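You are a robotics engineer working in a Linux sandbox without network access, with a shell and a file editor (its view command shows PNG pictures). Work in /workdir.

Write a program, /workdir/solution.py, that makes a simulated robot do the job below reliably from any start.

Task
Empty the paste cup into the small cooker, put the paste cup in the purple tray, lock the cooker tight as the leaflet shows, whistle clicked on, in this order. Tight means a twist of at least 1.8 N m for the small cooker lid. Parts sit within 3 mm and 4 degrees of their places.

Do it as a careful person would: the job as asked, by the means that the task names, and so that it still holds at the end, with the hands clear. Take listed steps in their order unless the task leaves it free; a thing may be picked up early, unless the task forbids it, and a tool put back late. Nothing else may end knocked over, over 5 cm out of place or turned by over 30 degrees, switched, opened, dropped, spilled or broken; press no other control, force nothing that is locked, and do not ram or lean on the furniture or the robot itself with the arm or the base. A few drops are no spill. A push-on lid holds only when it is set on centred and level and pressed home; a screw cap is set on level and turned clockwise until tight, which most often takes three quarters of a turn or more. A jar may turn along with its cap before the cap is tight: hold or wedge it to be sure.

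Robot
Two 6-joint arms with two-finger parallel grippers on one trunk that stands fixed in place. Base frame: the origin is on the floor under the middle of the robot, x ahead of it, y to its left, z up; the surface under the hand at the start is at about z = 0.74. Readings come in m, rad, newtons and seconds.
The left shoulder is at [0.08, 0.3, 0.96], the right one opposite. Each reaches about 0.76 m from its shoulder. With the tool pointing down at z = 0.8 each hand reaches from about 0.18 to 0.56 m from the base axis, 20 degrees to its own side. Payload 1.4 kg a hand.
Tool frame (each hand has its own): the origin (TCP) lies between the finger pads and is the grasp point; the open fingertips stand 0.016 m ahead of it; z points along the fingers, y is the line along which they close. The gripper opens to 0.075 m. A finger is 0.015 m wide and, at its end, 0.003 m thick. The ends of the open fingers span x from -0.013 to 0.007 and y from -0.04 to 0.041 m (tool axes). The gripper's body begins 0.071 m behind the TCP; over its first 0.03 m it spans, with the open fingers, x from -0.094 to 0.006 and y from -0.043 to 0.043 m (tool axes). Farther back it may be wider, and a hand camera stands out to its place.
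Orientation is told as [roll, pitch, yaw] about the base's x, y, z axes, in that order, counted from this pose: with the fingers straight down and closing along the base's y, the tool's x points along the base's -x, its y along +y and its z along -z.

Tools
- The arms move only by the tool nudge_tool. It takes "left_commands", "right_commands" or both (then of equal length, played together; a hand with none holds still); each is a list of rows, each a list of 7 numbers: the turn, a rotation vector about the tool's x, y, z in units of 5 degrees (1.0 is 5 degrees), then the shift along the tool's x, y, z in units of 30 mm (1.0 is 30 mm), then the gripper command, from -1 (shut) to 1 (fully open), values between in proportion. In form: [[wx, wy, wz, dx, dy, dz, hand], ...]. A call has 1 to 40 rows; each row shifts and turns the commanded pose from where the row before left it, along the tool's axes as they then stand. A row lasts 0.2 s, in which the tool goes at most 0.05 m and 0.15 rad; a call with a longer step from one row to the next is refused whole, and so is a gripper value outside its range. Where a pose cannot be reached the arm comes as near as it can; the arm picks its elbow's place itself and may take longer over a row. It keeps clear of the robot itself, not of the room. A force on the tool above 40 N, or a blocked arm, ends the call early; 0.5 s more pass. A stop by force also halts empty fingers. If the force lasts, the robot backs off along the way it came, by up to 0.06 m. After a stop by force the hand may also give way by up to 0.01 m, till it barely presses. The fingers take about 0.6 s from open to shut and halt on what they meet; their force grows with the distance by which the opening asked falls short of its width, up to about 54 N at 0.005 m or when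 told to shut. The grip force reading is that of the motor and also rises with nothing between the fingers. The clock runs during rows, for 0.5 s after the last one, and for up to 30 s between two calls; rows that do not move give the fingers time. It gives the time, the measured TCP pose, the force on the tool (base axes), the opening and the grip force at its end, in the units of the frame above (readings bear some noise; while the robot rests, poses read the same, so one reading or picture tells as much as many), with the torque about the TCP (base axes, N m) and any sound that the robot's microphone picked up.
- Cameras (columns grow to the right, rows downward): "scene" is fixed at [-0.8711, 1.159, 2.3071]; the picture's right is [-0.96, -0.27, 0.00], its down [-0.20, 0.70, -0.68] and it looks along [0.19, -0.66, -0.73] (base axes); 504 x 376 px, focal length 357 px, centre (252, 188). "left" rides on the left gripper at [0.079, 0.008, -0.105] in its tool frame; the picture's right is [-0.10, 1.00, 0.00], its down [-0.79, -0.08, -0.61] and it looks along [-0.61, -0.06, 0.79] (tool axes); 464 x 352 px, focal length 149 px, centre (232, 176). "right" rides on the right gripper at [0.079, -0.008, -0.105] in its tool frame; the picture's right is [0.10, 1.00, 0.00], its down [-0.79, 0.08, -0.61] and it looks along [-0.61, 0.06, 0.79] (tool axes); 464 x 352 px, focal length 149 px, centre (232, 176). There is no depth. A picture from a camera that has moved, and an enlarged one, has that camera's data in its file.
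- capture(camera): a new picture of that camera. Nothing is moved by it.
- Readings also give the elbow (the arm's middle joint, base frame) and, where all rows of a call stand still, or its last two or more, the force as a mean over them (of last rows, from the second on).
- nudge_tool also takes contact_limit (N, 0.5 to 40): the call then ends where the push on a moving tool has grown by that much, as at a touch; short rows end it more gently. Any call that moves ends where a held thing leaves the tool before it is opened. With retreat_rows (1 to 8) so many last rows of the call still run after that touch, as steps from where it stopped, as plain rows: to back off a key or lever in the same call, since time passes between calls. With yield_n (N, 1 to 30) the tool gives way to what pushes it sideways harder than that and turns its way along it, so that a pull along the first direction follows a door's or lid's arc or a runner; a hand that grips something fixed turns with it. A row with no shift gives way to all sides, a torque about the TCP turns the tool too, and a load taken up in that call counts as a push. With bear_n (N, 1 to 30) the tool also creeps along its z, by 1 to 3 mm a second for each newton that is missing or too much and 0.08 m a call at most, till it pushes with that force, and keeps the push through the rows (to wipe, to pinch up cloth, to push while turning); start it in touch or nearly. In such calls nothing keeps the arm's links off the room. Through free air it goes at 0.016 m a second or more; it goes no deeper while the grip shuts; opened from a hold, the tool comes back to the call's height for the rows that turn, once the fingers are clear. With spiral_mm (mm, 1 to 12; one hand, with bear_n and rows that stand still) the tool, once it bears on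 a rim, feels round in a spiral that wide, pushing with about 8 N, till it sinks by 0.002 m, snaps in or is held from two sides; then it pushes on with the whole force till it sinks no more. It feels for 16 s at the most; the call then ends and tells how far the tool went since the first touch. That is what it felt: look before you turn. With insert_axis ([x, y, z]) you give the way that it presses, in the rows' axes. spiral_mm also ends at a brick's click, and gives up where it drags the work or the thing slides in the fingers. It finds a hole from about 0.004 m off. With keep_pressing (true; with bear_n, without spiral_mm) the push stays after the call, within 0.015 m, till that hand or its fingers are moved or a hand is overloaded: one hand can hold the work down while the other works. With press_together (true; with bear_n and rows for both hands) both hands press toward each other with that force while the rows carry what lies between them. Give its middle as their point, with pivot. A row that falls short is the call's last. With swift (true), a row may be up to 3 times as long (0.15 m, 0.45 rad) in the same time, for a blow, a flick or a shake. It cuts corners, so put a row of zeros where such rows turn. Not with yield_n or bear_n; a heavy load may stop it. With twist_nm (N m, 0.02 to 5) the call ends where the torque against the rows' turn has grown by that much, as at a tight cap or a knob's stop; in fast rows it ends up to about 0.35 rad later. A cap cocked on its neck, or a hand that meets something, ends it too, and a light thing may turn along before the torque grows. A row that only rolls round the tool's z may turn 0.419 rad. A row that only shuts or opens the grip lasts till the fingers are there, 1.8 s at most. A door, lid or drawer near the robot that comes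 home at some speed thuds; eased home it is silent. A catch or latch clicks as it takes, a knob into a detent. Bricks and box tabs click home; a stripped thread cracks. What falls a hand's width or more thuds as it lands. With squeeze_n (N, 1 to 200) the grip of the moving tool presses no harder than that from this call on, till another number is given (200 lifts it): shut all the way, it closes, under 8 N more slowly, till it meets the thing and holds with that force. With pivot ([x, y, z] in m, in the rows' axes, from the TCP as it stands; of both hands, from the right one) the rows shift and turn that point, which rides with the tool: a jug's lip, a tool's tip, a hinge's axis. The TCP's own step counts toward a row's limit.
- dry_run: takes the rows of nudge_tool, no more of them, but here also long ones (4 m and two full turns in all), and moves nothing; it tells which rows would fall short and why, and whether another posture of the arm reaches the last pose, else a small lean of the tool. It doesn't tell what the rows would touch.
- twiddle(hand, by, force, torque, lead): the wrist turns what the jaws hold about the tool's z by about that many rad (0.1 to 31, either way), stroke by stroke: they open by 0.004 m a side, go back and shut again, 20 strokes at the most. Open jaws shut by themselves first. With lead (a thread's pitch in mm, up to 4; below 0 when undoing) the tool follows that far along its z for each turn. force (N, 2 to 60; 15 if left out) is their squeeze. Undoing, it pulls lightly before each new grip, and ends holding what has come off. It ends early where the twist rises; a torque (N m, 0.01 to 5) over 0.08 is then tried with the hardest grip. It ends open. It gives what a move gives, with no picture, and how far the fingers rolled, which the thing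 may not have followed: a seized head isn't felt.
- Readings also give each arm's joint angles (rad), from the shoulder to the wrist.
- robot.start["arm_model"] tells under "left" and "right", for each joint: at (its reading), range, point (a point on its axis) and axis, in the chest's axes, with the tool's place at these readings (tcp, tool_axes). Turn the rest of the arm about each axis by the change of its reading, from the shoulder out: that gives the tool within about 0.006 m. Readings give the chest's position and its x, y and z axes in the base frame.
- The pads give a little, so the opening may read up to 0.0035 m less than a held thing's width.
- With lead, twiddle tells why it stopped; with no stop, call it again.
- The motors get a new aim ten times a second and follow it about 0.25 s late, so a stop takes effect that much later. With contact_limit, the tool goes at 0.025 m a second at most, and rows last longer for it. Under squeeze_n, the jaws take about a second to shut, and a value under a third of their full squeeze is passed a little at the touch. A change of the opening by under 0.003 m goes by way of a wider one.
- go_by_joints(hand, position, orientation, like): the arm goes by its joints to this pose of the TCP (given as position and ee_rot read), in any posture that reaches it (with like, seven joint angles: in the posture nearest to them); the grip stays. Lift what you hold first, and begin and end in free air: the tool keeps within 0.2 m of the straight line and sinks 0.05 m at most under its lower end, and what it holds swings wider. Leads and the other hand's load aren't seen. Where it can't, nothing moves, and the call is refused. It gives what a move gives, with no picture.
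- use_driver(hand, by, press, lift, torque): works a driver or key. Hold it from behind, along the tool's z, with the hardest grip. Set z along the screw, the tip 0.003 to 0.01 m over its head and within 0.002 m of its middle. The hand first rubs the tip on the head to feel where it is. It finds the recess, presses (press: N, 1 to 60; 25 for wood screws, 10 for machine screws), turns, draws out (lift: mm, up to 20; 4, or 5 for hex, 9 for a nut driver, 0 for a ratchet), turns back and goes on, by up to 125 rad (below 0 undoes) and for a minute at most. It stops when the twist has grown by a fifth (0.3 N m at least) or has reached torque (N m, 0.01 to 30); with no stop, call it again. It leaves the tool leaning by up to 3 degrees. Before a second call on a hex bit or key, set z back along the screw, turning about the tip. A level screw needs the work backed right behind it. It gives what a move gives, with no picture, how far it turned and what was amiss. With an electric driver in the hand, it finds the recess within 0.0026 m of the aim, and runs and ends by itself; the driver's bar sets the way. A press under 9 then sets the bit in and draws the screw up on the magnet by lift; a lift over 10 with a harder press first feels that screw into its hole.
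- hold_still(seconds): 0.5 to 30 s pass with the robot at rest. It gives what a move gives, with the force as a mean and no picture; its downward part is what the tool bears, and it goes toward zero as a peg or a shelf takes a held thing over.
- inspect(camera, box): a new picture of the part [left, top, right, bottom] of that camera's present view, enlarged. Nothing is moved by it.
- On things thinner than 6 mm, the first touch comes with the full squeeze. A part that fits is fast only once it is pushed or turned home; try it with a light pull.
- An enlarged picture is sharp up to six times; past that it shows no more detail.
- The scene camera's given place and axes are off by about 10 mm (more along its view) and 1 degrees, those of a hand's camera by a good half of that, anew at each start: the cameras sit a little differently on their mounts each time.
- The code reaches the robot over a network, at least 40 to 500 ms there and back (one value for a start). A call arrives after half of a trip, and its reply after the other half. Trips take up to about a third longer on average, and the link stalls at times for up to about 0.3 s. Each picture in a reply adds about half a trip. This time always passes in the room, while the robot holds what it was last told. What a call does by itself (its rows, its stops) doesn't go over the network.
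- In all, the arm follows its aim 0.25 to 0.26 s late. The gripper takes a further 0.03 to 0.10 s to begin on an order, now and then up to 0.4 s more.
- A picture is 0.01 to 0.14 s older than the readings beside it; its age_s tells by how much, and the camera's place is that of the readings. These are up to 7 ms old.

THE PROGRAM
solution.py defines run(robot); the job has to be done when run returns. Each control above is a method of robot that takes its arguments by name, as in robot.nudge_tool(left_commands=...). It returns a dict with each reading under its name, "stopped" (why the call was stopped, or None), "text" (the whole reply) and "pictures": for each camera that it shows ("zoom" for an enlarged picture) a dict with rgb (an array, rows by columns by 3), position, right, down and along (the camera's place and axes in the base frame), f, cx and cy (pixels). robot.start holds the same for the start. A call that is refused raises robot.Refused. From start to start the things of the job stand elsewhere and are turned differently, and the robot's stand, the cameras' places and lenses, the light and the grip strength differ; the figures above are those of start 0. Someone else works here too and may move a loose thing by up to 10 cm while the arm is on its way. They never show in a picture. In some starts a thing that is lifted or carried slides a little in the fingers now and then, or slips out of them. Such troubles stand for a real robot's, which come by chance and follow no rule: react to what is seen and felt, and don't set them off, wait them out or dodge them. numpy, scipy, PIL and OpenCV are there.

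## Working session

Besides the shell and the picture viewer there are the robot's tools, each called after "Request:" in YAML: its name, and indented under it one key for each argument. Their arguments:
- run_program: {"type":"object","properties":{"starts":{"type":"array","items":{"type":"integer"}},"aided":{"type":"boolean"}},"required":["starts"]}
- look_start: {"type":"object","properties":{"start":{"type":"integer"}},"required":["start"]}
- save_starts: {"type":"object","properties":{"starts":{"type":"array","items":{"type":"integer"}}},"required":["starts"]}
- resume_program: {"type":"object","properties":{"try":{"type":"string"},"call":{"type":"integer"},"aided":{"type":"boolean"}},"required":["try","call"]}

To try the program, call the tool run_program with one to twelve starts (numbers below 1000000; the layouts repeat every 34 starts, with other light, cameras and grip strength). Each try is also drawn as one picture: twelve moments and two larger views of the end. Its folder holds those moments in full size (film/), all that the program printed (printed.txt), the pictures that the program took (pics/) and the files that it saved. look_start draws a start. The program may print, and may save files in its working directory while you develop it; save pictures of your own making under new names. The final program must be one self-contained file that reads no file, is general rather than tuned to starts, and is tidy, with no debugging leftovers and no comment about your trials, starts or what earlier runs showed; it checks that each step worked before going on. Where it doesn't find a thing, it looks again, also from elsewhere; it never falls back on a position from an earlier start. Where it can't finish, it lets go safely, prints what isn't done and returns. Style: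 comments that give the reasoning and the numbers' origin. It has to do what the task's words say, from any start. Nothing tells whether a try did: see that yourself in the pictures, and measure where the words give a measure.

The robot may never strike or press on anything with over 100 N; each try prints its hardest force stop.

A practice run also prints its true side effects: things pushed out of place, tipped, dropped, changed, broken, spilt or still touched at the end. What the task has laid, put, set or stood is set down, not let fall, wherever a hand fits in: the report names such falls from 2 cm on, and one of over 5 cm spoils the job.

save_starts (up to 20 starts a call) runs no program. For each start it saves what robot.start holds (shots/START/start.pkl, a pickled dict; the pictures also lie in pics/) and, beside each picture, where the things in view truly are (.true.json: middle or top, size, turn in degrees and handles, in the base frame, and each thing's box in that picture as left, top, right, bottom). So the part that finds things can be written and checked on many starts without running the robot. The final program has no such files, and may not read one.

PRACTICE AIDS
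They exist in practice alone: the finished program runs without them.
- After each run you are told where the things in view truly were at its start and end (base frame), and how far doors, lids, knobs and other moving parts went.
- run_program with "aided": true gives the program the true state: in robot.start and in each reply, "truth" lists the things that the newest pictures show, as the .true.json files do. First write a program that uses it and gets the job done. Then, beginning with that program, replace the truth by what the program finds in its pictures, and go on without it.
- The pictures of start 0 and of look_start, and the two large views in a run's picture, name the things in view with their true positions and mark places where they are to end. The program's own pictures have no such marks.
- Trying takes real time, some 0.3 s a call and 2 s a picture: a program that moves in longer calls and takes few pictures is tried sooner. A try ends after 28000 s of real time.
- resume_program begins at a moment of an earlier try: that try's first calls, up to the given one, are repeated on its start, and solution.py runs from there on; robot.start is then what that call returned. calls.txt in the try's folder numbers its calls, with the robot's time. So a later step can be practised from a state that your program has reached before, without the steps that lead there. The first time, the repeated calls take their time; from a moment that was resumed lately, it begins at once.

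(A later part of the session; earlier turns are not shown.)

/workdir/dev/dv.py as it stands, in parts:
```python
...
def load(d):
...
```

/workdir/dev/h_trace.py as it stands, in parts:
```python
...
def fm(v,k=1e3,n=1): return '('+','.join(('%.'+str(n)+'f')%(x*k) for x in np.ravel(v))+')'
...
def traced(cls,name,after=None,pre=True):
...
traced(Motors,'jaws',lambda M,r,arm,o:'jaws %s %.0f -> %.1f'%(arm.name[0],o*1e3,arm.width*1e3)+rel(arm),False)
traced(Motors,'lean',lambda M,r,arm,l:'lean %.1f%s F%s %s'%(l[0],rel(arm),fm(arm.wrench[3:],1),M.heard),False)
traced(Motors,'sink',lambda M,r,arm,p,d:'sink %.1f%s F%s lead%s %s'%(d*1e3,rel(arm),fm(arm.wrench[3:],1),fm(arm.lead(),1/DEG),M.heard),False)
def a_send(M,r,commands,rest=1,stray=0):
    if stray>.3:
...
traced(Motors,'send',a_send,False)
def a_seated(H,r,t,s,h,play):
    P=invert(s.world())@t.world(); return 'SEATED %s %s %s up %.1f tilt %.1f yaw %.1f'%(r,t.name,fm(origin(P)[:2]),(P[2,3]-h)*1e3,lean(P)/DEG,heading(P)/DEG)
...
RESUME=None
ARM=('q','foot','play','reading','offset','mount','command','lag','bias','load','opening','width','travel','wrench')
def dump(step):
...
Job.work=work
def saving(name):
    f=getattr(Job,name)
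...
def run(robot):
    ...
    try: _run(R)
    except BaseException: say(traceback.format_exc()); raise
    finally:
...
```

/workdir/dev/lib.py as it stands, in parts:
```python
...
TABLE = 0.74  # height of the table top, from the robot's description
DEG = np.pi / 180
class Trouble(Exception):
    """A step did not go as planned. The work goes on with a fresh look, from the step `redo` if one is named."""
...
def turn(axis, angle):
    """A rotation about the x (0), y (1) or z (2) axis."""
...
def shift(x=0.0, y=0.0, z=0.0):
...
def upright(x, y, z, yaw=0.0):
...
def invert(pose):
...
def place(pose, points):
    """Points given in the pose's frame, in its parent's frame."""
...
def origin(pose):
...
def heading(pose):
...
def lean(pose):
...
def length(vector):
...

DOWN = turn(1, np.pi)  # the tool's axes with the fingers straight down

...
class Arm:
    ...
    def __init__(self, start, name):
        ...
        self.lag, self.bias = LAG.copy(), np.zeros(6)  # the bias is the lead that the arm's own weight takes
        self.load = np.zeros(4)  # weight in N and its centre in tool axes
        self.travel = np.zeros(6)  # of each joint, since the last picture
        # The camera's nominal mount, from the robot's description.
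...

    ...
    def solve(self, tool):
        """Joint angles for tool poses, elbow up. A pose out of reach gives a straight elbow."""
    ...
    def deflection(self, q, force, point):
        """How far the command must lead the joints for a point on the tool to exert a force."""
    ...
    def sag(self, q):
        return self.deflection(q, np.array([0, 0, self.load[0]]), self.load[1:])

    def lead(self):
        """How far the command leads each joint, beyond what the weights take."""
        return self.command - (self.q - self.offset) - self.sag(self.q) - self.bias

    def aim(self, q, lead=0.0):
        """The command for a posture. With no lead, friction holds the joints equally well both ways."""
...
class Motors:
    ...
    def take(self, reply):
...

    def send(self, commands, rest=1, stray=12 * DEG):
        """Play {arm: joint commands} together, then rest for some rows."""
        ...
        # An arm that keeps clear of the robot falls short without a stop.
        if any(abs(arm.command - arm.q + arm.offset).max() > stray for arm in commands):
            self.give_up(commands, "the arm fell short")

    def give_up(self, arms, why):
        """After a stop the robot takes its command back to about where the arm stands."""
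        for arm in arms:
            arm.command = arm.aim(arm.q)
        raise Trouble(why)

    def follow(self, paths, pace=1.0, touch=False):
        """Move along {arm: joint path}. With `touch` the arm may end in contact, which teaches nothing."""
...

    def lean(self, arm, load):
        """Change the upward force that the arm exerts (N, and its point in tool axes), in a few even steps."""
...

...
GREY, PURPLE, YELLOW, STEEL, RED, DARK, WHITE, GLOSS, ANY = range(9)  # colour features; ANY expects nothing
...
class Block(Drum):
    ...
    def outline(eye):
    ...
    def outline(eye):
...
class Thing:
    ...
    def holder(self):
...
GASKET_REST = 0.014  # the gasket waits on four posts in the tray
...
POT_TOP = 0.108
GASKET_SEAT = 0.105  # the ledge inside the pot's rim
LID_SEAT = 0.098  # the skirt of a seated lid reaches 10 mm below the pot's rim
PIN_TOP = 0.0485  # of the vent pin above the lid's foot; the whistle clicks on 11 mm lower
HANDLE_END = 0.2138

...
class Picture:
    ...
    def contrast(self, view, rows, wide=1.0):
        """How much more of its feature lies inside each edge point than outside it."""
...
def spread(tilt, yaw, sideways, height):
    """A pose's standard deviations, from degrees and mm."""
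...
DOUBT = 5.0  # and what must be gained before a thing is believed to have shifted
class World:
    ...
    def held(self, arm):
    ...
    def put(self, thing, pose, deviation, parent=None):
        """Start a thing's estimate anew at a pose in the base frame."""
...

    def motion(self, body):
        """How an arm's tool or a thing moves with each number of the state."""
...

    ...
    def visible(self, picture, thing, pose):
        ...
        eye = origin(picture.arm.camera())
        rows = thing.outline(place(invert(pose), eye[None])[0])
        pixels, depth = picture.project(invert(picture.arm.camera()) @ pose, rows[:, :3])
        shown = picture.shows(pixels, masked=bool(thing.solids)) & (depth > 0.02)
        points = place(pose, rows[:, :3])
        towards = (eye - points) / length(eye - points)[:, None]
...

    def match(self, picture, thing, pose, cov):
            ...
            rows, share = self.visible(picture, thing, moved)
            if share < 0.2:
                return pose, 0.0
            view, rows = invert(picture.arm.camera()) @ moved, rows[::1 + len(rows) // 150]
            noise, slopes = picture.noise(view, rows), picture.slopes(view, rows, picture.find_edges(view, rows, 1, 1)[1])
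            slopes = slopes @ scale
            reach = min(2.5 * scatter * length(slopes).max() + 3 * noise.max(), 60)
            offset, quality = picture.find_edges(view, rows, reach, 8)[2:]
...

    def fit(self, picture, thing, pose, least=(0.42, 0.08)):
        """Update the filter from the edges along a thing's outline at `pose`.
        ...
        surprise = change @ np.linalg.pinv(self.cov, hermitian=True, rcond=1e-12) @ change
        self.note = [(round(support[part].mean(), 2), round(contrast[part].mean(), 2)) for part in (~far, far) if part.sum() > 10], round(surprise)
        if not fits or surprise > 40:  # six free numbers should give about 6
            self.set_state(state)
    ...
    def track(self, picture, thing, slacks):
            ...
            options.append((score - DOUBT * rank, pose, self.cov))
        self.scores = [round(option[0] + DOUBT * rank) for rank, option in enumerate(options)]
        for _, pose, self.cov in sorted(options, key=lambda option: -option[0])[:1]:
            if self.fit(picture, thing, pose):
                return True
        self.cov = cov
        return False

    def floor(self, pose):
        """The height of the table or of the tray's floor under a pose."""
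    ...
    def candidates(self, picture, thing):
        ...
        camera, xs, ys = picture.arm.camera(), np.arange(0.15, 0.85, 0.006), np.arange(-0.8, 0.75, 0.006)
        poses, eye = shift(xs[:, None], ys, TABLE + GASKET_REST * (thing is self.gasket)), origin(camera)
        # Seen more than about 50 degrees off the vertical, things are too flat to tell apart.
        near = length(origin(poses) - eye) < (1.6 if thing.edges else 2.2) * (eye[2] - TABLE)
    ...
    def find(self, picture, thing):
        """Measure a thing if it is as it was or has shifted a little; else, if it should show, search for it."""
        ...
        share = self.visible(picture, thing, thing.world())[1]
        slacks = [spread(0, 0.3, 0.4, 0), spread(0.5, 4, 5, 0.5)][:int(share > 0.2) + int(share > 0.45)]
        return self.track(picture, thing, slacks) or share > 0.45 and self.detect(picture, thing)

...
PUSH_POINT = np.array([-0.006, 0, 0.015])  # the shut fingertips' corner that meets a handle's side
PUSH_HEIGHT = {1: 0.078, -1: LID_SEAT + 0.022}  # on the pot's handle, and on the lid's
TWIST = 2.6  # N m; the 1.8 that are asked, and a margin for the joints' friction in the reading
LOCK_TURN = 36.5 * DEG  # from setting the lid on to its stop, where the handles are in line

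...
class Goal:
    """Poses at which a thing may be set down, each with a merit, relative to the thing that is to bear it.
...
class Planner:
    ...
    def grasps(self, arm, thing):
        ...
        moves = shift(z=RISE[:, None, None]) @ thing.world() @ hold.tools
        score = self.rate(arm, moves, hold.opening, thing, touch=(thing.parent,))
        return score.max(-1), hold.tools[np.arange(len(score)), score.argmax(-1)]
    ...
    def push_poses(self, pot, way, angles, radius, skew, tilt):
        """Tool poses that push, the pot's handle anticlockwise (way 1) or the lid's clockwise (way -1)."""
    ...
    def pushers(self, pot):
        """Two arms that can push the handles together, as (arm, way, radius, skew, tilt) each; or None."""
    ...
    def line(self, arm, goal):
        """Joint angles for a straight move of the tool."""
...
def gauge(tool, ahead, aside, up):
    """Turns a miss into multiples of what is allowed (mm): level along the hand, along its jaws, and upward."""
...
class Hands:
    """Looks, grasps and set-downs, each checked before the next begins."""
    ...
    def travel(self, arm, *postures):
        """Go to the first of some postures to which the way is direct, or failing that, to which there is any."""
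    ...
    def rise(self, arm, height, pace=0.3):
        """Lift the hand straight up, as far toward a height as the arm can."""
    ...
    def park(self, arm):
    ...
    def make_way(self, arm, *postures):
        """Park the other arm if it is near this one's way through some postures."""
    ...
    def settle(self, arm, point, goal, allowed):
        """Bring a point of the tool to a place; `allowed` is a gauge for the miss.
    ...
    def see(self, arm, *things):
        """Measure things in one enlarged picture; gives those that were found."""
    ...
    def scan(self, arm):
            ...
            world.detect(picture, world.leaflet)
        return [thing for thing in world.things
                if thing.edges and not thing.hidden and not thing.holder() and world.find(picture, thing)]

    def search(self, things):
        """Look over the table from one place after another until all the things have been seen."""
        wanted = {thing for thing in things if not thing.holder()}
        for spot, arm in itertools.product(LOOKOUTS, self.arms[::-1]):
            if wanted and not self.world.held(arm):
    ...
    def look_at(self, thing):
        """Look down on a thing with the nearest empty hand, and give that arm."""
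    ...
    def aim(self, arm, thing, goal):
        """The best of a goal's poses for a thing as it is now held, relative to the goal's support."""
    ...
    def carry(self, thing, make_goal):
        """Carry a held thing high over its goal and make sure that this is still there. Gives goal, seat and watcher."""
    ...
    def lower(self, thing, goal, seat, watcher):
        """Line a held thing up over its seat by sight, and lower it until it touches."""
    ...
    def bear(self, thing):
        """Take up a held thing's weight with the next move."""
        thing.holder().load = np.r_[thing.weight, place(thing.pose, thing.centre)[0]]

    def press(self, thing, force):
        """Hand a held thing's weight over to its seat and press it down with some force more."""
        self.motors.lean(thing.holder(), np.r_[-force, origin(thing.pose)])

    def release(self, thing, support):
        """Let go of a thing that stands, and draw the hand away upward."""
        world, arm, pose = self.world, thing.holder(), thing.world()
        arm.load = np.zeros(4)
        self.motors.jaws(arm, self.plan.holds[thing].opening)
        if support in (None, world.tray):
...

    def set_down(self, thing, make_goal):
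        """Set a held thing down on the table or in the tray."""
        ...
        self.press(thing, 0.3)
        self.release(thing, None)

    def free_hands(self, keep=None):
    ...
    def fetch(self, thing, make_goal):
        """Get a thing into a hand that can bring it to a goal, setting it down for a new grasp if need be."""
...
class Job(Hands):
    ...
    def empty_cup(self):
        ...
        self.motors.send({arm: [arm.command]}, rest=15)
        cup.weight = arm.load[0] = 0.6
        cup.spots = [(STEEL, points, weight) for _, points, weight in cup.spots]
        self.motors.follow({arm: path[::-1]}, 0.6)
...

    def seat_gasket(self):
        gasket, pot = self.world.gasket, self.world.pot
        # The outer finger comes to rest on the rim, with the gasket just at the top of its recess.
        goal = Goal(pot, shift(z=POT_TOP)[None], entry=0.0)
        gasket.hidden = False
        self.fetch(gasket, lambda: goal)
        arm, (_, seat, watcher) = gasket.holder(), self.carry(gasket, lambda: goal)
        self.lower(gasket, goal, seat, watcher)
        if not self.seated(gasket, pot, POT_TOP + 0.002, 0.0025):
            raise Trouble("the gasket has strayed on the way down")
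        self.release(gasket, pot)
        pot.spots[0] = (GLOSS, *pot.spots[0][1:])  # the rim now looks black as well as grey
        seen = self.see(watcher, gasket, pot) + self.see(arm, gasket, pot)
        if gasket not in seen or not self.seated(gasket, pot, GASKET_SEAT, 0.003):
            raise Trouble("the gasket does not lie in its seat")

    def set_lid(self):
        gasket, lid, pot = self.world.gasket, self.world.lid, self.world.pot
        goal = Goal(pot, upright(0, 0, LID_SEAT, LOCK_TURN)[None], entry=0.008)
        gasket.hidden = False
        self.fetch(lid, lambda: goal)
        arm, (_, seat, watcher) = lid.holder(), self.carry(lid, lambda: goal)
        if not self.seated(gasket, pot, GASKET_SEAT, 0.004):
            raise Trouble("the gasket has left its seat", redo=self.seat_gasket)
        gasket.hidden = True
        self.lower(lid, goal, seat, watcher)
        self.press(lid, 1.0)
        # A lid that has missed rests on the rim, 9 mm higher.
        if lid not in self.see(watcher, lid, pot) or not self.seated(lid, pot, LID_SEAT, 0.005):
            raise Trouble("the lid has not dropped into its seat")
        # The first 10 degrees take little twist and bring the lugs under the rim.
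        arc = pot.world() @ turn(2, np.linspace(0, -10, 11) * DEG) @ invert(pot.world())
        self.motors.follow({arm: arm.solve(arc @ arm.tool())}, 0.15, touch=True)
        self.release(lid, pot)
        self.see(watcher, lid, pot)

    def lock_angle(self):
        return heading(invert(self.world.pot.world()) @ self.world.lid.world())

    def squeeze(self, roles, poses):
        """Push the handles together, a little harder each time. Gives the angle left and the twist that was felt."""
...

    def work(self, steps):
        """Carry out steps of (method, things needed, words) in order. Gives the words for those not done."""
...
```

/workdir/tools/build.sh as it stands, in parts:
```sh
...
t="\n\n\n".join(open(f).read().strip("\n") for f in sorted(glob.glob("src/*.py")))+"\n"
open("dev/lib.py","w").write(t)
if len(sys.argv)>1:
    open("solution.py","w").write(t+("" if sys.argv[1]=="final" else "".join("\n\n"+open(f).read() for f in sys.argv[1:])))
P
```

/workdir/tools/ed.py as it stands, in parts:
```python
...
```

```bash
cd /workdir; cp -r src old/src_e; PYTHONPATH=tools python3 - <<'E'
from ed import *
edit('20')
sub('''        self.load = np.zeros(4)  # weight in N and its centre in tool axes
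''','''        self.force, self.point = np.zeros(3), np.zeros(3)  # what the tool is to exert, and where on it (tool axes)
''')
sub('''        return self.deflection(q, np.array([0, 0, self.load[0]]), self.load[1:])
''','''        return self.deflection(q, self.force, self.point)
''')
sub('''beyond what the weights take."""''','''beyond what its weight and the tool's force take."""''')
sub('''    def send(self, commands, rest=1, stray=12 * DEG):''','''    def send(self, commands, rest=1):''')
sub('''        if any(abs(arm.command - arm.q + arm.offset).max() > stray for arm in commands):
            self.give_up(commands, "the arm fell short")

    def give_up(self, arms, why):
        """After a stop the robot takes its command back to about where the arm stands."""
        for arm in arms:
            arm.command = arm.aim(arm.q)
        raise Trouble(why)
''','''        if any(abs(arm.lead()).max() > 12 * DEG for arm in commands):
            self.give_up(commands, "the arm fell short")

    def give_up(self, arms, why):
        """After a stop the robot takes its command back to where the arm stands."""
        for arm in arms:
            arm.command = arm.reading.copy()
        raise Trouble(why)
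''')
between('''    def lean(self, arm, load):''',None,'''    def exert(self, arm, force, point):
        """Change the force that a point of the tool exerts, in a few even steps."""
        before = arm.sag(arm.q)
        arm.force, arm.point = force, point
        goal = np.clip(arm.command + arm.sag(arm.q) - before, *arm.limits)
        self.send({arm: np.linspace(arm.command, goal, 5)[1:]})

    def jaws(self, arm, opening):
        """Set the opening while the arm rests without pushing."""
        arm.opening = opening
        try:
            self.send({arm: [arm.aim(arm.q)]}, rest=3)
        except Trouble:  # the jolt of letting go of something fixed can halt the fingers
            self.send({arm: [arm.aim(arm.q)]}, rest=3)
''')
edit('10')
sub('''DOWN = turn(1, np.pi)''','''UP = np.array([0.0, 0.0, 1.0])
DOWN = turn(1, np.pi)''')

edit('40')
sub('''        self.note = [(round(support[part].mean(), 2), round(contrast[part].mean(), 2)) for part in (~far, far) if part.sum() > 10], round(surprise)
''','''        self.note = [(round(support[part].mean(), 2), round(contrast[part].mean(), 2)) for part in (~far, far) if part.sum() > 10], round(surprise)  #DEV
''')
sub('''        self.scores = [round(option[0] + DOUBT * rank) for rank, option in enumerate(options)]
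        for _, pose, self.cov in sorted(options, key=lambda option: -option[0])[:1]:
            if self.fit(picture, thing, pose):
                return True
        self.cov = cov
        return False
''','''        self.scores = [round(option[0] + DOUBT * rank) for rank, option in enumerate(options)]  #DEV
        _, pose, self.cov = max(options, key=lambda option: option[0])
        if self.fit(picture, thing, pose):
            return True
        self.cov = cov
        return False
''')
sub('''    def motion(self, body):''','''    def couple(self, pose, angle):
        """The lid is on, at a pose and some angle short of locked. It now places the pot, which it mostly hides."""
        self.put(self.lid, upright(*origin(pose)[:2], TABLE + LID_SEAT, heading(pose)), spread(0.3, 3, 4, 0.5))
        self.put(self.pot, self.lid.pose @ upright(0, 0, -LID_SEAT, -angle), spread(0, 3, 0.3, 0.3), self.lid)

    def motion(self, body):''')
sub('''        rows = thing.outline(place(invert(pose), eye[None])[0])
        pixels''','''        rows = thing.outline(place(invert(pose), eye[None])[0])
        if thing.parent is self.lid and thing is self.pot:
            rows = rows[rows[:, 2] < LID_SEAT]
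        pixels''')
sub('''        poses, eye = shift(xs[:, None], ys, TABLE + GASKET_REST * (thing is self.gasket)), origin(camera)
''','''        height = TABLE + GASKET_REST * (thing is self.gasket) + LID_SEAT * (thing is self.pot.parent)
        poses, eye = shift(xs[:, None], ys, height), origin(camera)
''')
sub('''        slacks = [spread(0, 0.3, 0.4, 0), spread(0.5, 4, 5, 0.5)][:int(share > 0.2) + int(share > 0.45)]
        return self.track(picture, thing, slacks) or share > 0.45 and self.detect(picture, thing)''','''        if share < 0.2:
            return False
        if thing.parent is self.lid:  # the pot can only turn under it, and the whistle sits on its axis
            return self.track(picture, thing, [spread(0, 0.5, 0, 0), spread(0, 6, 0, 0)])
        slacks = [spread(0, 0.3, 0.4, 0), spread(0.5, 4, 5, 0.5)][:1 + (share > 0.45)]
        return self.track(picture, thing, slacks) or share > 0.45 and self.detect(picture, thing)''')

edit('50')
sub('''PUSH_HEIGHT = {1: 0.078, -1: LID_SEAT + 0.022}  # on the pot's handle, and on the lid's
''','''PUSH_HEIGHT = {1: 0.076, -1: LID_SEAT + 0.017}  # low on the pot's handle and on the lid's, as pushing fingers ride up
''')
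sub("touch=(thing.parent,))","touch=(thing, thing.parent))")

edit('60')
sub('''        return [thing for thing in world.things
                if thing.edges and not thing.hidden and not thing.holder() and world.find(picture, thing)]''','''        return [thing for thing in sorted(world.things, key=lambda thing: thing.parent is not None)
                if thing.edges and not thing.hidden and not thing.holder() and world.find(picture, thing)]''')
sub('''        wanted = {thing for thing in things if not thing.holder()}
''','''        wanted = {thing for thing in things if not (thing.holder() or thing.hidden or thing.parent is self.world.lid)}
''')
sub('''        thing.holder().load = np.r_[thing.weight, place(thing.pose, thing.centre)[0]]
''','''        thing.holder().force, thing.holder().point = thing.weight * UP, place(thing.pose, thing.centre)[0]
''')
sub('''        self.motors.lean(thing.holder(), np.r_[-force, origin(thing.pose)])
''','''        self.motors.exert(thing.holder(), -force * UP, origin(thing.pose))
''')
between('''    def release(self, thing, support):''','''    def set_down(''','''    def release(self, thing, support=None, opening=None):
        """Let go of a thing that stands, and draw the hand away upward."""
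        world, arm, pose = self.world, thing.holder(), thing.world()
        if support is None:
            world.put(thing, upright(*origin(pose)[:2], world.floor(pose), heading(pose)), spread(0.3, 3, 4, 0.5))
        elif thing is world.lid:
            world.couple(pose, heading(invert(support.world()) @ pose))
        else:
            world.put(thing, pose, spread(2, 2, 2, 2), support)
        arm.force = np.zeros(3)
        self.motors.jaws(arm, opening or self.plan.holds[thing].opening)
        self.rise(arm, 0.08, 0.4)

''')
sub("self.release(thing, None)","self.release(thing)")
sub("                arm.load = np.zeros(4)\n","                arm.force = np.zeros(3)\n")

edit('70')
sub('''        cup.weight = arm.load[0] = 0.6
''','''        cup.weight = 0.6
        self.bear(cup)
''')
between('''    def seat_gasket(self):''','''    def work(self''','''    def seat_gasket(self):
        gasket, pot = self.world.gasket, self.world.pot
        # The outer finger comes to rest on the rim or just inside it, with the gasket in its recess or at the top of it.
        goal = Goal(pot, shift(z=POT_TOP)[None], entry=0.0)
        self.fetch(gasket, lambda: goal)
        arm, (_, seat, watcher) = gasket.holder(), self.carry(gasket, lambda: goal)
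        self.lower(gasket, goal, seat, watcher)
        if not self.seated(gasket, pot, POT_TOP - 0.0005, 0.0025):
            raise Trouble("the gasket has strayed on the way down")
        self.release(gasket, pot, opening=0.013)  # any wider, and that finger would shove the pot
        pot.spots[0] = (GLOSS, *pot.spots[0][1:])  # the rim now looks black as well as grey
        seen = self.see(watcher, gasket, pot) + self.see(arm, gasket, pot)
        if gasket not in seen or not self.seated(gasket, pot, GASKET_SEAT, 0.003):
            raise Trouble("the gasket does not lie in its seat")

    def set_lid(self):
        gasket, lid, pot = self.world.gasket, self.world.lid, self.world.pot
        if pot.parent is lid:
            return
        goal = Goal(pot, upright(0, 0, LID_SEAT, LOCK_TURN)[None], entry=0.008)
        self.fetch(lid, lambda: goal)
        gasket.hidden = pot.hidden = False
        arm, (_, seat, watcher) = lid.holder(), self.carry(lid, lambda: goal)
        if not self.seated(gasket, pot, GASKET_SEAT, 0.004):
            raise Trouble("the gasket has left its seat", redo=self.seat_gasket)
        gasket.hidden = True
        self.lower(lid, goal, seat, watcher)
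        self.press(lid, 1.0)
        # A lid that has missed rests on the rim, 9 mm higher.
        if lid not in self.see(watcher, lid, pot) or not self.seated(lid, pot, LID_SEAT, 0.005):
            raise Trouble("the lid has not dropped into its seat")
        # The first 10 degrees take little twist and bring the lugs under the rim; then it must not be lifted again.
        arc = pot.world() @ turn(2, np.linspace(0, -10, 11) * DEG) @ invert(pot.world())
        try:
            self.motors.follow({arm: arm.solve(arc @ arm.tool())}, 0.15, touch=True)
        finally:
            self.release(lid, pot)
        self.see(watcher, lid, pot)

    def lock_angle(self):
        return -heading(self.world.pot.pose)

    def squeeze(self, roles, poses):
        """Push the lid's handle on in short steps until it stands. Gives the handles' angles and the twist felt."""
        pot, radius = self.world.pot.world(), roles[0][2]
        angles, push, twist, stops = np.array([0, self.lock_angle()]), 0.4, 0.0, 0
        while push < 1.6 * TWIST and stops < 3:
            # Both hands push along one line, so that the cooker does not slide.
            across, goal = (pot @ turn(2, angles.mean()))[:3, 1], angles[1] - LOCK_STEP
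            for arm, way, *_ in roles:
                arm.force, arm.point = way * push / radius * across, PUSH_POINT
            try:
                self.motors.follow({arm: self.plan.line(arm, tool) for arm, tool in poses(0, goal).items()}, 0.15, True)
            except Trouble:  # the robot may take a stiff spot for a blocked arm
                stops += 1
            x, y, z = np.transpose([place(invert(pot) @ arm.tool(), PUSH_POINT[None])[0] for arm, *_ in roles])
            before, now = angles, np.arctan2(y + [0.014, -0.014], x)
            if now[1] - now[0] < -8 * DEG or abs(z - [PUSH_HEIGHT[1], PUSH_HEIGHT[-1]]).max() > 0.013:
                break  # a hand has slipped off, or there is no stop
            # Friction makes the hand that holds read low, so the smaller reading is a lower bound.
            felt = min(abs(arm.wrench[2] + np.cross(origin(arm.tool() - pot), arm.wrench[3:])[2]) for arm in self.arms)
            angles, twist = now, max(twist, felt)
            headway = np.diff(before - now)[0] / LOCK_STEP
            if felt > TWIST and headway < 0.4:
                break
            push += 0.05 + 0.35 * np.clip(1 - headway, 0, 1)
        for arm in self.arms:
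            arm.force = np.zeros(3)
        return angles, twist

    def tighten(self):
        """One hand's shut fingers stop the pot's handle while the other's push the lid's handle onto it."""
        world, plan, lid, pot = self.world, self.plan, self.world.lid, self.world.pot
        roles = plan.pushers(pot.world())
        if roles is None:
            raise Trouble("the handles are out of reach")

        def poses(pot_angle, lid_angle):
            return {arm: plan.push_poses(pot.world(), way, pot_angle if way > 0 else lid_angle, *pose)
                    for arm, way, *pose in roles}

        for arm, *_ in roles:
            q = arm.solve(shift(z=0.05) @ poses(-8 * DEG, self.lock_angle() + 8 * DEG)[arm])
            if arm is roles[0][0]:
                self.make_way(arm, q)
            arm.opening = 0.0
            self.travel(arm, q)
        beside = poses(-5 * DEG, self.lock_angle() + 5 * DEG)
        self.motors.follow({arm: plan.line(arm, tool) for arm, tool in beside.items()}, 0.3)
        for arm, tool in beside.items():
            if length(origin(arm.tool() - tool)) > 0.015:
                raise Trouble("something is in the way beside the handles")
            self.settle(arm, PUSH_POINT, place(tool, PUSH_POINT[None])[0], gauge(tool, 6, 4, 2))
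        touching = poses(0, self.lock_angle())
        self.motors.follow({arm: plan.line(arm, tool) for arm, tool in touching.items()}, 0.15, touch=True)
        angles, twist = self.squeeze(roles, poses)
        apart = poses(angles[0] - 6 * DEG, angles[1] + 6 * DEG)
        world.couple(pot.world() @ turn(2, angles[1]), max(angles[1] - angles[0], 0))
        self.motors.send({arm: np.linspace(arm.command, arm.aim(arm.solve(tool)), 8) for arm, tool in apart.items()})
        for arm in self.arms:
            self.rise(arm, 0.07, 0.4)
        self.look_at(lid)
        if self.lock_angle() < 6 * DEG and twist < 1.0:
            world.put(pot, pot.world(), spread(0.2, 3, 3, 0.3))
            pot.hidden = True
            raise Trouble("the lid turns freely", redo=self.set_lid)
        if self.lock_angle() > 6 * DEG or twist < TWIST:
            raise Trouble("the lid is not tight")

    def press_whistle(self):
        """Press the whistle onto the pin, at one spot after another until it is heard to snap."""
        whistle, lid = self.world.whistle, self.world.lid
        # At first it is only lowered half way onto the pin, so that it presses little if it misses.
        goal = Goal(lid, shift(z=PIN_TOP - 0.005)[None], entry=0.005)
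        self.fetch(whistle, lambda: goal)
        _, seat, watcher = self.carry(whistle, lambda: goal)
        self.motors.heard = ""
        # It finds the pin from 2.8 mm off. The hand's camera tells distances worst, so these are tried first.
        aside = (seat @ invert(whistle.pose))[:3, 1]
        for offset in ((0, 0), (4, 0), (-4, 0), (2, 3), (-2, -3), (2, -3), (-2, 3), (8, 0), (-8, 0)):
            way = np.dot(offset, [np.cross(aside, UP), aside]) / 1000
            self.lower(whistle, goal, shift(*way[:2]) @ seat, watcher)
            for force in (1, 3, 5, 8):
                self.press(whistle, force)
                if "snap" in self.motors.heard:
                    self.press(whistle, 0)
                    return self.release(whistle, lid)
            self.bear(whistle)
            self.rise(whistle.holder(), 0.012)
        raise Trouble("the whistle has not clicked on")

    def click_whistle(self):
        whistle, lid = self.world.whistle, self.world.lid
        if whistle.parent is not lid:
            self.press_whistle()
        self.world.put(whistle, lid.world() @ shift(z=PIN_TOP - 0.013), spread(1, 0, 1, 2), lid)
        arm = self.look_at(lid)
        if whistle not in self.see(arm, lid, whistle):
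            whistle.pose = whistle.parent = None
            raise Trouble("the whistle has not stayed on")

    def withdraw(self):
        self.free_hands()
        for arm in self.arms:
            self.park(arm)

''')
edit('50')
sub('''LOCK_TURN = 36.5 * DEG''','''LOCK_STEP = 3 * DEG  # 1 cm at the handles' ends, over which the soft arms gain about 5 N
LOCK_TURN = 36.5 * DEG''')
E
grep -n "\.load\|\.lean(" src/* dev/*.py | cut -c1-160; sed -n 1,200p dev/mock.py | cut -c1-220
```

```text
dev/arm0.py:66:    d=pickle.load(open(f'/workdir/tmp/{name}.pkl','rb')); c=Count(robot,d['n']); c.start={**d['r'],**robot.start}; G=Rig(c); G.truth={**d['truth'
dev/dv.py:20:    L=pickle.load(open(d+'/log.pkl','rb'))
dev/dv.py:21:    if isinstance(L,list): L=dict(log=L,start=pickle.load(open('/workdir/shots/%s/start.pkl'%d.split('start')[1],'rb')))
dev/h_trace.py:103:        R.n=RESUME[1]; RESUME=pickle.load(open('/workdir/runs/%s/state%03d.pkl'%RESUME,'rb')); R.start=R.start0=RESUME['start']; R.truth=RESU
dev/lay.py:7:        for o in json.load(open(f'/workdir/shots/{s}/pics/000_{c}.true.json'))['things']: T[o['name']]=o
dev/lay.py:8:    F=Fake(pickle.load(open(f'/workdir/shots/{s}/start.pkl','rb'))); M=Motors(F); W=World(M)
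dev/lib.py:152:        self.load = np.zeros(4)  # weight in N and its centre in tool axes
dev/lib.py:226:        return self.deflection(q, np.array([0, 0, self.load[0]]), self.load[1:])
dev/lib.py:345:        before, arm.load = arm.sag(arm.q), load
dev/lib.py:1611:        thing.holder().load = np.r_[thing.weight, place(thing.pose, thing.centre)[0]]
dev/lib.py:1615:        self.motors.lean(thing.holder(), np.r_[-force, origin(thing.pose)])
dev/lib.py:1620:        arm.load = np.zeros(4)
dev/lib.py:1666:                arm.load = np.zeros(4)
dev/lib.py:1729:        cup.weight = arm.load[0] = 0.6
dev/mock.py:35:                a.load=np.r_[held.weight,place(held.pose,held.centre)[0]] if held else np.zeros(4)
dev/replay.py:5:    S=pickle.load(open(d+'/state%03d.pkl'%n,'rb')); W.cov,W.area=S['cov'],S['area']; by={x.name:x for x in (*W.things,*M.arms)}
dev/replay.py:11:    L=pickle.load(open(d+'/log.pkl','rb')); pics={e['n']:e for e in L['log']}
dev/rig.py:12:            st=pickle.load(open('/workdir/shots/0/start.pkl','rb')); s.K={h:Kin(st,h) for h in s.cmd}
"kinematic mock: python3 dev/mock.py [-v] [-d] starts"
import sys; sys.path[:0]=['/workdir/dev']
from lay import *
import traceback, io, contextlib
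BLANK=np.zeros((352,464,3),np.uint8)
WHISTLE_SEAT=.039
class Mock:
    class Refused(Exception): pass
    def __init__(s,n,disturb):
        s.M,s.W,s.P=layout(n%34); s.start=s.M.robot.start; s.t=0; s.n=0; s.pics=0; s.rng=np.random.default_rng(n); s.cpu=time.process_time(); s.notes=[]; s.T={t.name:t for t in s.W.things}
        for a in s.M.arms: a.cmd=a.tool(); a.frozen=False
        s.victim=s.T[s.rng.choice(['cup','pot','gasket','lid','whistle'])] if disturb else None; s.snapped=False; s.poured=False; s.worst={}
    def support(s,t):
        W=s.W; p=t.world(); rel=lambda b: length((origin(p)-origin(b.world()))[:2])
        if t is W.gasket and rel(W.pot)<0.02: return W.pot,TABLE+POT_TOP
        if t is W.lid and rel(W.pot)<0.02: return W.pot,TABLE+LID_SEAT+0.009*(rel(W.pot)>0.0045)
        if t is W.whistle and rel(W.lid)<0.01: return W.lid,origin(W.lid.world())[2]+WHISTLE_SEAT+0.0095*(rel(W.lid)>0.004)
        return None,W.floor(p)
    def disturb(s,a):
        v=s.victim
        if v is None or v.parent is not None or s.t<12 or length(origin(a.tool())-origin(v.world()))>0.2: return
        for _ in range(200):
            d=s.rng.uniform(-.1,.1,2); p=shift(*d)@v.pose@turn(2,s.rng.uniform(-.3,.3))
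            if .04<length(d)<.1 and s.P.room_at(v,p[None])[0]>0.01 and s.W.floor(p)==s.W.floor(v.pose) and p[0,3]<s.W.area[1][0]+0.02:
                v.pose=p; s.notes.append('moved %s t%.0f'%(v.name,s.t)); break
        s.victim=None
    def nudge_tool(s,**kw):
        if s.n>260: raise TimeoutError
        W=s.W; text=''; rows={a:kw[a.name+'_commands'] for a in s.M.arms if a.name+'_commands' in kw}; n=len(next(iter(rows.values()))); assert 1<=n<=40
        for i in range(n):
            for a,r in rows.items():
                r=np.array(r[i]); assert length(r[:3])*5*DEG<=.15 and length(r[3:6])*.03<=.05 and abs(r[6])<=1
                a.cmd=a.cmd@small_move(np.r_[r[:3]*5*DEG,r[3:6]*.03]); c=a.solve(a.cmd); held=W.held(a)
                if a.slack(c)<-.01*DEG: s.notes.append('limit %s call %d'%(a.name,s.n+1))
                a.load=np.r_[held.weight,place(held.pose,held.centre)[0]] if held else np.zeros(4)
                lead=c-a.sag(a.q)-a.q; q=np.where(abs(lead)>LAG*1.2,c-a.sag(a.q)-np.sign(lead)*LAG*s.rng.uniform(.8,1.2,6),a.q); old=a.q; a.q=q; a.frozen=False
                if held:
                    down=getattr(a,'down',None)
                    if down and origin(held.world())[2]<down[0]+.001:
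                        ang=heading(a.cmd@invert(down[2])); b=shift(*origin(a.tool(down[1])@held.pose))
                        a.q=a.solve(b@turn(2,ang*(abs(ang)>3*DEG))@invert(b)@a.tool(down[1]))
                    else:
                        sup,z=s.support(held); a.down=None
                        if z>origin(held.world())[2] and origin(a.tool()-a.tool(old))[2]<0:
                            a.q=a.q+SHOULDER*(z-origin(held.world())[2])/a.jacobian(a.q,origin(held.pose))[2,1]; a.down=(z,a.q,a.cmd)
                            pass
                    if held is W.whistle and length(origin(held.world()-W.lid.world())[:2])<.004 and origin(held.world()-W.lid.world())[2]<.041 and not s.snapped: s.snapped=True; text+='heard: snap'
                    if held is W.cup and lean(held.world())>100*DEG: s.poured=True
                a.lastc=c
                if a.width<.001 and W.lid.parent is W.pot:
                    tip=place(invert(W.pot.world())@a.tool(),PUSH_POINT[None])[0]
                    was=place(invert(W.pot.world())@a.tool(old),PUSH_POINT[None])[0]
                    if was[0]>.1 and (was[2]<.095 and tip[1]>-.014 and was[1]<0 or .1<was[2]<.13 and tip[1]<.014 and was[1]>0): a.q=old; a.frozen=True; tip=was
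                    if .1<tip[2]<.13 and tip[1]>0 and tip[0]>.1: W.lid.pose=upright(0,0,LID_SEAT,min(heading(W.lid.pose),max(0,np.arctan2(tip[1]-.014,tip[0])-.1*a.frozen)))
                o=(r[6]+1)/2*OPEN
                if held and o>s.P.holds[held].width+.003:
                    sup,z=s.support(held); p=held.world(); off=origin(p)[2]-z
                    if off>.003: s.notes.append('%s fell %.0f'%(held.name,off*1e3))
                    p=upright(*origin(p)[:2],z-.003*(held is W.gasket and sup is W.pot),heading(p)); held.parent=sup; held.pose=p if sup is None else invert(sup.world())@p
                    if sup: s.notes.append('%s%.1f'%(held.name[0],length(held.pose[:2,3])*1e3)+('/%.1f'%(heading(held.pose)/DEG) if held.turns else ''))
                    else: s.notes.append(held.name[0].upper())
                    held=None; a.down=False
                if not held and o==0 and a.width>.002:
                    for t,h in s.P.holds.items():
                        if length(origin(t.world()@h.tools)-origin(a.tool())).min()<.011 and not t.holder(): t.pose=invert(a.tool())@t.world(); t.parent=a; held=t
                a.width=s.P.holds[held].width if held else o
                s.disturb(a)
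                if i%2==0:
                    oth=s.P.other(a); tch=[t for t in W.things if t.name not in('tray','leaflet')]
                    near=[t for t in tch if length(origin(t.world())-origin(a.tool()))<t.size+.03]
                    room=s.P.clearance(a,a.q,a.width,held,None,touch=near,others=s.P.bulk(oth,oth.q))
                    if room<0 and not (a.width<.001 and oth.width<.001 and room>-.012): s.worst[s.n+1]=min(room,s.worst.get(s.n+1,0))
        s.t+=.2*n+.8; s.n+=1; r={'stopped':None,'text':text,'time_s':s.time()}
        for a in s.M.arms:
            T=a.tool(); k=a.name+'_'
            r.update({k+'position':origin(T),k+'ee_rot':Rotation.from_matrix((T@DOWN)[:3,:3]).as_euler('xyz'),k+'width':a.width,k+'wrist_torque':[0,0,2.5*a.frozen],k+'contact_force':[0,0,0]})
        return r
    def time(s): return s.t+time.process_time()-s.cpu
    def capture(s,camera,box=None):
        s.n+=1; s.pics+=1; s.t+=.8; L=s.start['pictures'][camera]; k=1 if box is None else 464/(box[2]-box[0]); b=box or [0,0]
        return {'text':'','pictures':{camera:dict(rgb=BLANK,f=L['f']*k,cx=(L['cx']-b[0])*k,cy=(L['cy']-b[1])*k)}}
    inspect=capture
def adopt(W,pic,t):
    T=MOCK.T[t.name]; p=T.world()@shift(*MOCK.rng.normal(size=3)*[.0003,.0003,0])
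    if not t.turns and t.pose is not None: p=p@turn(2,heading(invert(p)@t.world()))
    if t.pose is None: t.parent=None
    t.pose=np.eye(4); t.pose=invert(t.world())@p; return True
def track(W,pic,t,slack):
    T=MOCK.T[t.name].world(); rows,share=W.visible(pic,t,t.world())
    return share>.2 and len(rows)>=14 and length(origin(T)-origin(t.world()))<.004+3*max([x[3] for x in slack],default=-1) and adopt(W,pic,t)
def detect(W,pic,t):
    T=MOCK.T[t.name].world(); eye=origin(pic.arm.camera())
    if not t.edges: return adopt(W,pic,t)
    rows,share=W.visible(pic,t,T)
    return length(origin(T)-eye)<1.6*(eye[2]-TABLE) and share>.55 and (not t.turns or (rows[:,0]>.095).sum()>14) and adopt(W,pic,t)
def squeeze(J,roles,poses):
    MOCK.W.lid.pose=upright(0,0,LID_SEAT,0); J.motors.follow({a:J.plan.line(a,t) for a,t in poses(0,0).items()},.15,touch=True); MOCK.t+=25; return 0.,2.5
Job.squeeze=squeeze; World.track=track; World.detect=detect; World.calibrate=lambda W,a:True
V='-v' in sys.argv
if V:
    G=dict(vars(lib)); src=open('/workdir/dev/h_trace.py').read().split('#CUT')[0]
    lib.PUSH_FORCE=0
    class RR: truth={}; fresh=[]; n=property(lambda s:MOCK.n); last=property(lambda s:{'time_s':MOCK.time()})
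    G.update(say=print); exec(src,G); G['R']=RR(); G['PICS']=False
if __name__=='__main__':
  for n in [int(a) for a in sys.argv[1:] if a[0]!='-'] or range(34):
    MOCK=Mock(n,'-d' in sys.argv); out=io.StringIO()
    try:
        with contextlib.redirect_stdout(sys.stdout if V else out): lib.run(MOCK)
    except Exception: print(traceback.format_exc()[-900:])
    print(n,'t%.0f c%d p%d'%(MOCK.time(),MOCK.n,MOCK.pics),' '.join(dict.fromkeys(MOCK.notes)),dict(list({k:round(v*1e3) for k,v in MOCK.worst.items()}.items())[:5]) or '','|',out.getvalue().replace('\n',' ').replace('Tr
```

```bash
cd /workdir; PYTHONPATH=tools python3 - <<'E'
from ed import *
edit('70')
between('''        self.world.put(whistle, lid.world() @ shift(z=PIN_TOP - 0.013)''','''    def withdraw''','''        self.world.put(whistle, lid.world() @ shift(z=WHISTLE_SEAT), spread(1, 0, 1, 2), lid)
        self.look_at(whistle)

''')
edit('30')
sub('''PIN_TOP = 0.0485  # of the vent pin above the lid's foot; the whistle clicks on 11 mm lower
''','''PIN_TOP, WHISTLE_SEAT = 0.0485, 0.0355  # above the lid's foot
''')
edit('dev/h_trace.py')
sub('''traced(Motors,'lean',lambda M,r,arm,l:'lean %.1f%s F%s %s'%(l[0],''','''traced(Motors,'exert',lambda M,r,arm,l,p:'lean %.1f%s F%s %s'%(l[2],''')
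between('def a_send(','def a_seated','''def a_follow(M,r,paths,*a,**k):
    if all(length(a.force[:2])>0 for a in M.arms):
        P=J.world.pot.world(); return 'push %.1fN '%length(M.arms[0].force)+' '.join('%s tip%s tw%.2f F%s'%(a.name[0],fm(place(invert(P)@a.tool(),PUSH_POINT[None]),1e3,0),a.wrench[2]+np.cross(origin(a.tool())-origin(P),a.wrench[3:])[2],fm(a.wrench[3:],1,0)) for a in M.arms)
traced(Motors,'follow',a_follow,False)
traced(Job,'squeeze',lambda J,r,*a:'SQUEEZED %s twist %.2f'%(fm(r[0],1/DEG),r[1]),False)
''')
sub("'bias','load',","'bias','force','point',")
sub('''def saving(name):''','''LIMIT=3; _recover=Hands.recover
def recover(self,needed):
    global LIMIT; LIMIT-=1
    if LIMIT<0: raise SystemExit('too many troubles')
    return _recover(self,needed)
Hands.recover=recover
def saving(name):''')
sub('''    except BaseException: say''','''    except SystemExit: say('ABORTED')
    except BaseException: say''')
edit('dev/mock.py')
sub("a.load=np.r_[held.weight,place(held.pose,held.centre)[0]] if held else np.zeros(4)","a.force,a.point=(held.weight*UP,place(held.pose,held.centre)[0]) if held else (np.zeros(3),np.zeros(3))")
sub("return 0.,2.5","return np.zeros(2),2.7")
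edit('tools/build.sh')
sub('''open("dev/lib.py","w").write(t)
''','''open("dev/lib.py","w").write(t)
if sys.argv[1:]==["final"]: t="".join(l for l in t.splitlines(True) if "#DEV" not in l)
''')
E
tools/build.sh dev/rec.py dev/h_trace.py; (timeout 500 python3 dev/mock.py 0 1 2 & timeout 500 python3 dev/mock.py 3 4 5; wait) 2>&1 | cut -c1-400
```

```text
0 t340 c127 p44 C g0.4 l1.7/26.1 w1.3  | OK 
3 t508 c187 p61 C g1.1 L l3.1/26.5 W w1.4  | the cup cannot be brought to its place as it is held. OK 
1 t451 c165 p53 C g0.0 L l2.8/25.8 w1.8  | the whistle is not where it was. OK 
4 t340 c133 p48 C g1.3 l1.6/26.4 w1.2  | OK 
2 t349 c131 p43 C g0.5 l2.2/26.2 w2.2  | OK 
5 t341 c129 p44 C g0.9 l3.6/25.7 w1.3  | OK 
```

Request:
run_program:
  starts: [0,1,3,5,6,9,14,22]
  aided: true

```text
start 0: the program ran to its end; ended at 321 s after 141 calls; force stops 0; side effects: none; picture: runs/030_start0/film.png
truly, at the start (base frame, m): paste cup middle [0.437, -0.315, 0.776], turned -90.0 degrees; small cooker middle [0.509, -0.157, 0.794], turned 150.0 degrees; kanji tray top [0.491, 0.119, 0.744], turned -93.0 degrees; gasket middle [0.546, 0.115, 0.757], turned -93.0 degrees; small cooker lid middle [0.468, -0.527, 0.765], turned -145.0 degrees; red-topped whistle middle [0.41, 0.184, 0.759], turned 87.0 degrees; purple tray middle [0.491, 0.119, 0.747], turned -93.0 degrees; leaflet middle [0.787, -0.185, 0.873], turned -90.0 degrees
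truly, at the end (base frame, m): small cooker middle [0.508, -0.155, 0.794], turned 145.0 degrees; kanji tray top [0.491, 0.119, 0.744], turned -93.0 degrees; small cooker lid middle [0.501, -0.151, 0.862], turned 146.0 degrees; red-topped whistle middle [0.553, -0.187, 0.889], turned 62.0 degrees
All steps are done.

start 1: the program ran to its end; ended at 501 s after 204 calls; force stops 0; side effects: none; picture: runs/030_start1/film.png
truly, at the start (base frame, m): paste cup middle [0.46, -0.208, 0.776], turned -113.0 degrees; small cooker middle [0.488, -0.067, 0.794], turned 1.0 degrees; kanji tray top [0.471, 0.299, 0.744], turned 178.0 degrees; gasket middle [0.469, 0.244, 0.757], turned 178.0 degrees; small cooker lid middle [0.519, -0.365, 0.765], turned -178.0 degrees; red-topped whistle middle [0.533, 0.382, 0.759], turned -2.0 degrees; purple tray middle [0.471, 0.299, 0.747], turned 178.0 degrees; leaflet middle [0.787, -0.085, 0.873], turned -90.0 degrees
truly, at the end (base frame, m): paste cup middle [0.413, 0.405, 0.78], turned -90.0 degrees; small cooker middle [0.488, -0.067, 0.794], turned -1.0 degrees; small cooker lid middle [0.496, -0.067, 0.862], turned -1.0 degrees; red-topped whistle middle [0.433, -0.066, 0.889], turned -65.0 degrees; purple tray middle [0.471, 0.299, 0.747], turned 178.0 degrees
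Trouble: the arm was stopped: stopped in row 10 (left hand): the held thing left the tool; the commanded pose is now the measured one.
All steps are done.

start 3: the program ran to its end; ended at 486 s after 217 calls; force stops 0; side effects: none; picture: runs/030_start3/film.png
truly, at the start (base frame, m): paste cup middle [0.408, -0.316, 0.776], turned -90.0 degrees; small cooker middle [0.45, -0.155, 0.794], turned 152.0 degrees; kanji tray top [0.503, 0.22, 0.744], turned -176.0 degrees; gasket middle [0.507, 0.165, 0.757], turned -176.0 degrees; small cooker lid middle [0.434, -0.514, 0.765], turned -26.0 degrees; red-topped whistle middle [0.557, 0.308, 0.759], turned 4.0 degrees; purple tray middle [0.503, 0.22, 0.747], turned -176.0 degrees; leaflet middle [0.737, -0.185, 0.873], turned -90.0 degrees
truly, at the end (base frame, m): paste cup middle [0.423, 0.324, 0.78], turned -25.0 degrees; small cooker middle [0.448, -0.155, 0.794], turned 149.0 degrees; kanji tray top [0.503, 0.219, 0.744], turned -176.0 degrees; small cooker lid middle [0.441, -0.152, 0.862], turned 150.0 degrees; red-topped whistle middle [0.495, -0.183, 0.889], turned -77.0 degrees
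Trouble: the gasket is not in the hand.
All steps are done.

start 5: the program ran to its end; ended at 458 s after 225 calls; force stops 0; side effects: none; picture: runs/030_start5/film.png
truly, at the start (base frame, m): paste cup middle [0.458, -0.315, 0.776], turned -94.0 degrees; small cooker middle [0.464, -0.131, 0.794], turned 179.0 degrees; kanji tray top [0.533, 0.192, 0.744], turned -173.0 degrees; gasket middle [0.54, 0.138, 0.757], turned -173.0 degrees; small cooker lid middle [0.482, -0.557, 0.765], turned 127.0 degrees; red-topped whistle middle [0.582, 0.284, 0.759], turned 7.0 degrees; purple tray middle [0.533, 0.192, 0.747], turned -173.0 degrees; leaflet middle [0.788, -0.211, 0.873], turned -88.0 degrees
truly, at the end (base frame, m): paste cup middle [0.45, 0.243, 0.78], turned -43.0 degrees; small cooker middle [0.463, -0.132, 0.794], turned 175.0 degrees; kanji tray top [0.53, 0.19, 0.744], turned -174.0 degrees; small cooker lid middle [0.455, -0.132, 0.862], turned 176.0 degrees; red-topped whistle middle [0.619, 0.45, 0.753], turned 45.0 degrees; purple tray middle [0.53, 0.19, 0.747], turned -174.0 degrees; leaflet middle [0.788, -0.211, 0.873], turned -88.0 degrees
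Trouble: the arm was stopped: stopped in row 11 (left hand): the held thing left the tool; the commanded pose is now the measured one.
Trouble: the whistle could not be lined up.
Trouble: the arm was stopped: stopped in row 34 (left hand): the held thing left the tool; the commanded pose is now the measured one.
Trouble: the whistle is not where it was.

start 6: the program ran to its end; ended at 418 s after 188 calls; force stops 0; side effects: none; picture: runs/030_start6/film.png
truly, at the start (base frame, m): paste cup middle [0.361, -0.23, 0.776], turned -79.0 degrees; small cooker middle [0.409, -0.057, 0.794], turned 150.0 degrees; kanji tray top [0.46, 0.363, 0.744], turned 99.0 degrees; gasket middle [0.405, 0.354, 0.757], turned 99.0 degrees; small cooker lid middle [0.456, -0.487, 0.765], turned -8.0 degrees; red-topped whistle middle [0.553, 0.317, 0.759], turned -81.0 degrees; purple tray middle [0.46, 0.363, 0.747], turned 99.0 degrees; leaflet middle [0.687, -0.085, 0.873], turned -90.0 degrees
truly, at the end (base frame, m): paste cup middle [0.558, 0.438, 0.78], turned 1.0 degrees; small cooker middle [0.407, -0.057, 0.794], turned 146.0 degrees; kanji tray top [0.46, 0.363, 0.744], turned 99.0 degrees; small cooker lid middle [0.4, -0.053, 0.862], turned 146.0 degrees; red-topped whistle middle [0.452, -0.088, 0.889], turned -125.0 degrees; purple tray middle [0.46, 0.363, 0.747], turned 99.0 degrees
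Trouble: the arm was stopped: stopped in row 11 (left hand): the held thing left the tool; the commanded pose is now the measured one.
Trouble: the lid is not where it was.
All steps are done.

start 9: the program ran to its end; ended at 450 s after 205 calls; force stops 0; side effects: none; picture: runs/030_start9/film.png
truly, at the start (base frame, m): paste cup middle [0.437, -0.315, 0.776], turned -90.0 degrees; small cooker middle [0.509, -0.157, 0.794], turned 150.0 degrees; kanji tray top [0.565, 0.213, 0.744], turned -109.0 degrees; gasket middle [0.617, 0.195, 0.757], turned -109.0 degrees; small cooker lid middle [0.515, -0.448, 0.765], turned 180.0 degrees; red-topped whistle middle [0.503, 0.297, 0.759], turned 71.0 degrees; purple tray middle [0.565, 0.213, 0.747], turned -109.0 degrees; leaflet middle [0.787, -0.185, 0.873], turned -90.0 degrees
truly, at the end (base frame, m): paste cup middle [0.45, 0.183, 0.78], turned -42.0 degrees; small cooker middle [0.509, -0.157, 0.794], turned 146.0 degrees; kanji tray top [0.565, 0.213, 0.744], turned -109.0 degrees; small cooker lid middle [0.504, -0.149, 0.862], turned 143.0 degrees; red-topped whistle middle [0.554, -0.188, 0.89], turned 104.0 degrees
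Trouble: the gasket is not where it was.
Trouble: the lid is not in the hand.
Trouble: the arm was stopped: stopped in row 1 (right hand): the held thing left the tool; the commanded pose is now the measured one.
All steps are done.

start 14: the program ran to its end; ended at 470 s after 221 calls; force stops 0; side effects: none; picture: runs/030_start14/film.png
truly, at the start (base frame, m): paste cup middle [0.414, -0.152, 0.776], turned -164.0 degrees; small cooker middle [0.492, 0.029, 0.794], turned -18.0 degrees; kanji tray top [0.524, 0.351, 0.744], turned 175.0 degrees; gasket middle [0.52, 0.296, 0.757], turned 175.0 degrees; small cooker lid middle [0.524, -0.388, 0.765], turned 107.0 degrees; red-topped whistle middle [0.591, 0.431, 0.759], turned -5.0 degrees; purple tray middle [0.524, 0.351, 0.747], turned 175.0 degrees
truly, at the end (base frame, m): paste cup middle [0.468, 0.461, 0.78], turned -89.0 degrees; small cooker middle [0.492, 0.029, 0.794], turned -19.0 degrees; kanji tray top [0.524, 0.351, 0.744], turned 175.0 degrees; small cooker lid middle [0.499, 0.025, 0.862], turned -20.0 degrees; red-topped whistle middle [0.44, 0.047, 0.889], turned -54.0 degrees; purple tray middle [0.524, 0.351, 0.747], turned 175.0 degrees
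Trouble: the gasket does not lie in its seat.
Trouble: the lid could not be lined up.
Trouble: the lid could not be lined up.
All steps are done.

start 22: the program ran to its end; ended at 454 s after 193 calls; force stops 0; side effects: none; picture: runs/030_start22/film.png
truly, at the start (base frame, m): paste cup middle [0.444, -0.324, 0.776], turned -104.0 degrees; small cooker middle [0.509, -0.157, 0.794], turned 150.0 degrees; kanji tray top [0.471, 0.212, 0.744], turned -5.0 degrees; gasket middle [0.475, 0.267, 0.757], turned -5.0 degrees; small cooker lid middle [0.499, -0.508, 0.765], turned -4.0 degrees; red-topped whistle middle [0.403, 0.133, 0.759], turned 175.0 degrees; purple tray middle [0.471, 0.212, 0.747], turned -5.0 degrees; leaflet middle [0.787, -0.185, 0.873], turned -90.0 degrees
truly, at the end (base frame, m): paste cup middle [0.524, 0.093, 0.78], turned -69.0 degrees; small cooker middle [0.506, -0.157, 0.794], turned 144.0 degrees; kanji tray top [0.471, 0.212, 0.744], turned -5.0 degrees; small cooker lid middle [0.5, -0.153, 0.862], turned 144.0 degrees; red-topped whistle middle [0.551, -0.189, 0.889], turned 160.0 degrees
Trouble: no free way was found.
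Trouble: no free way was found.
All steps are done.
```

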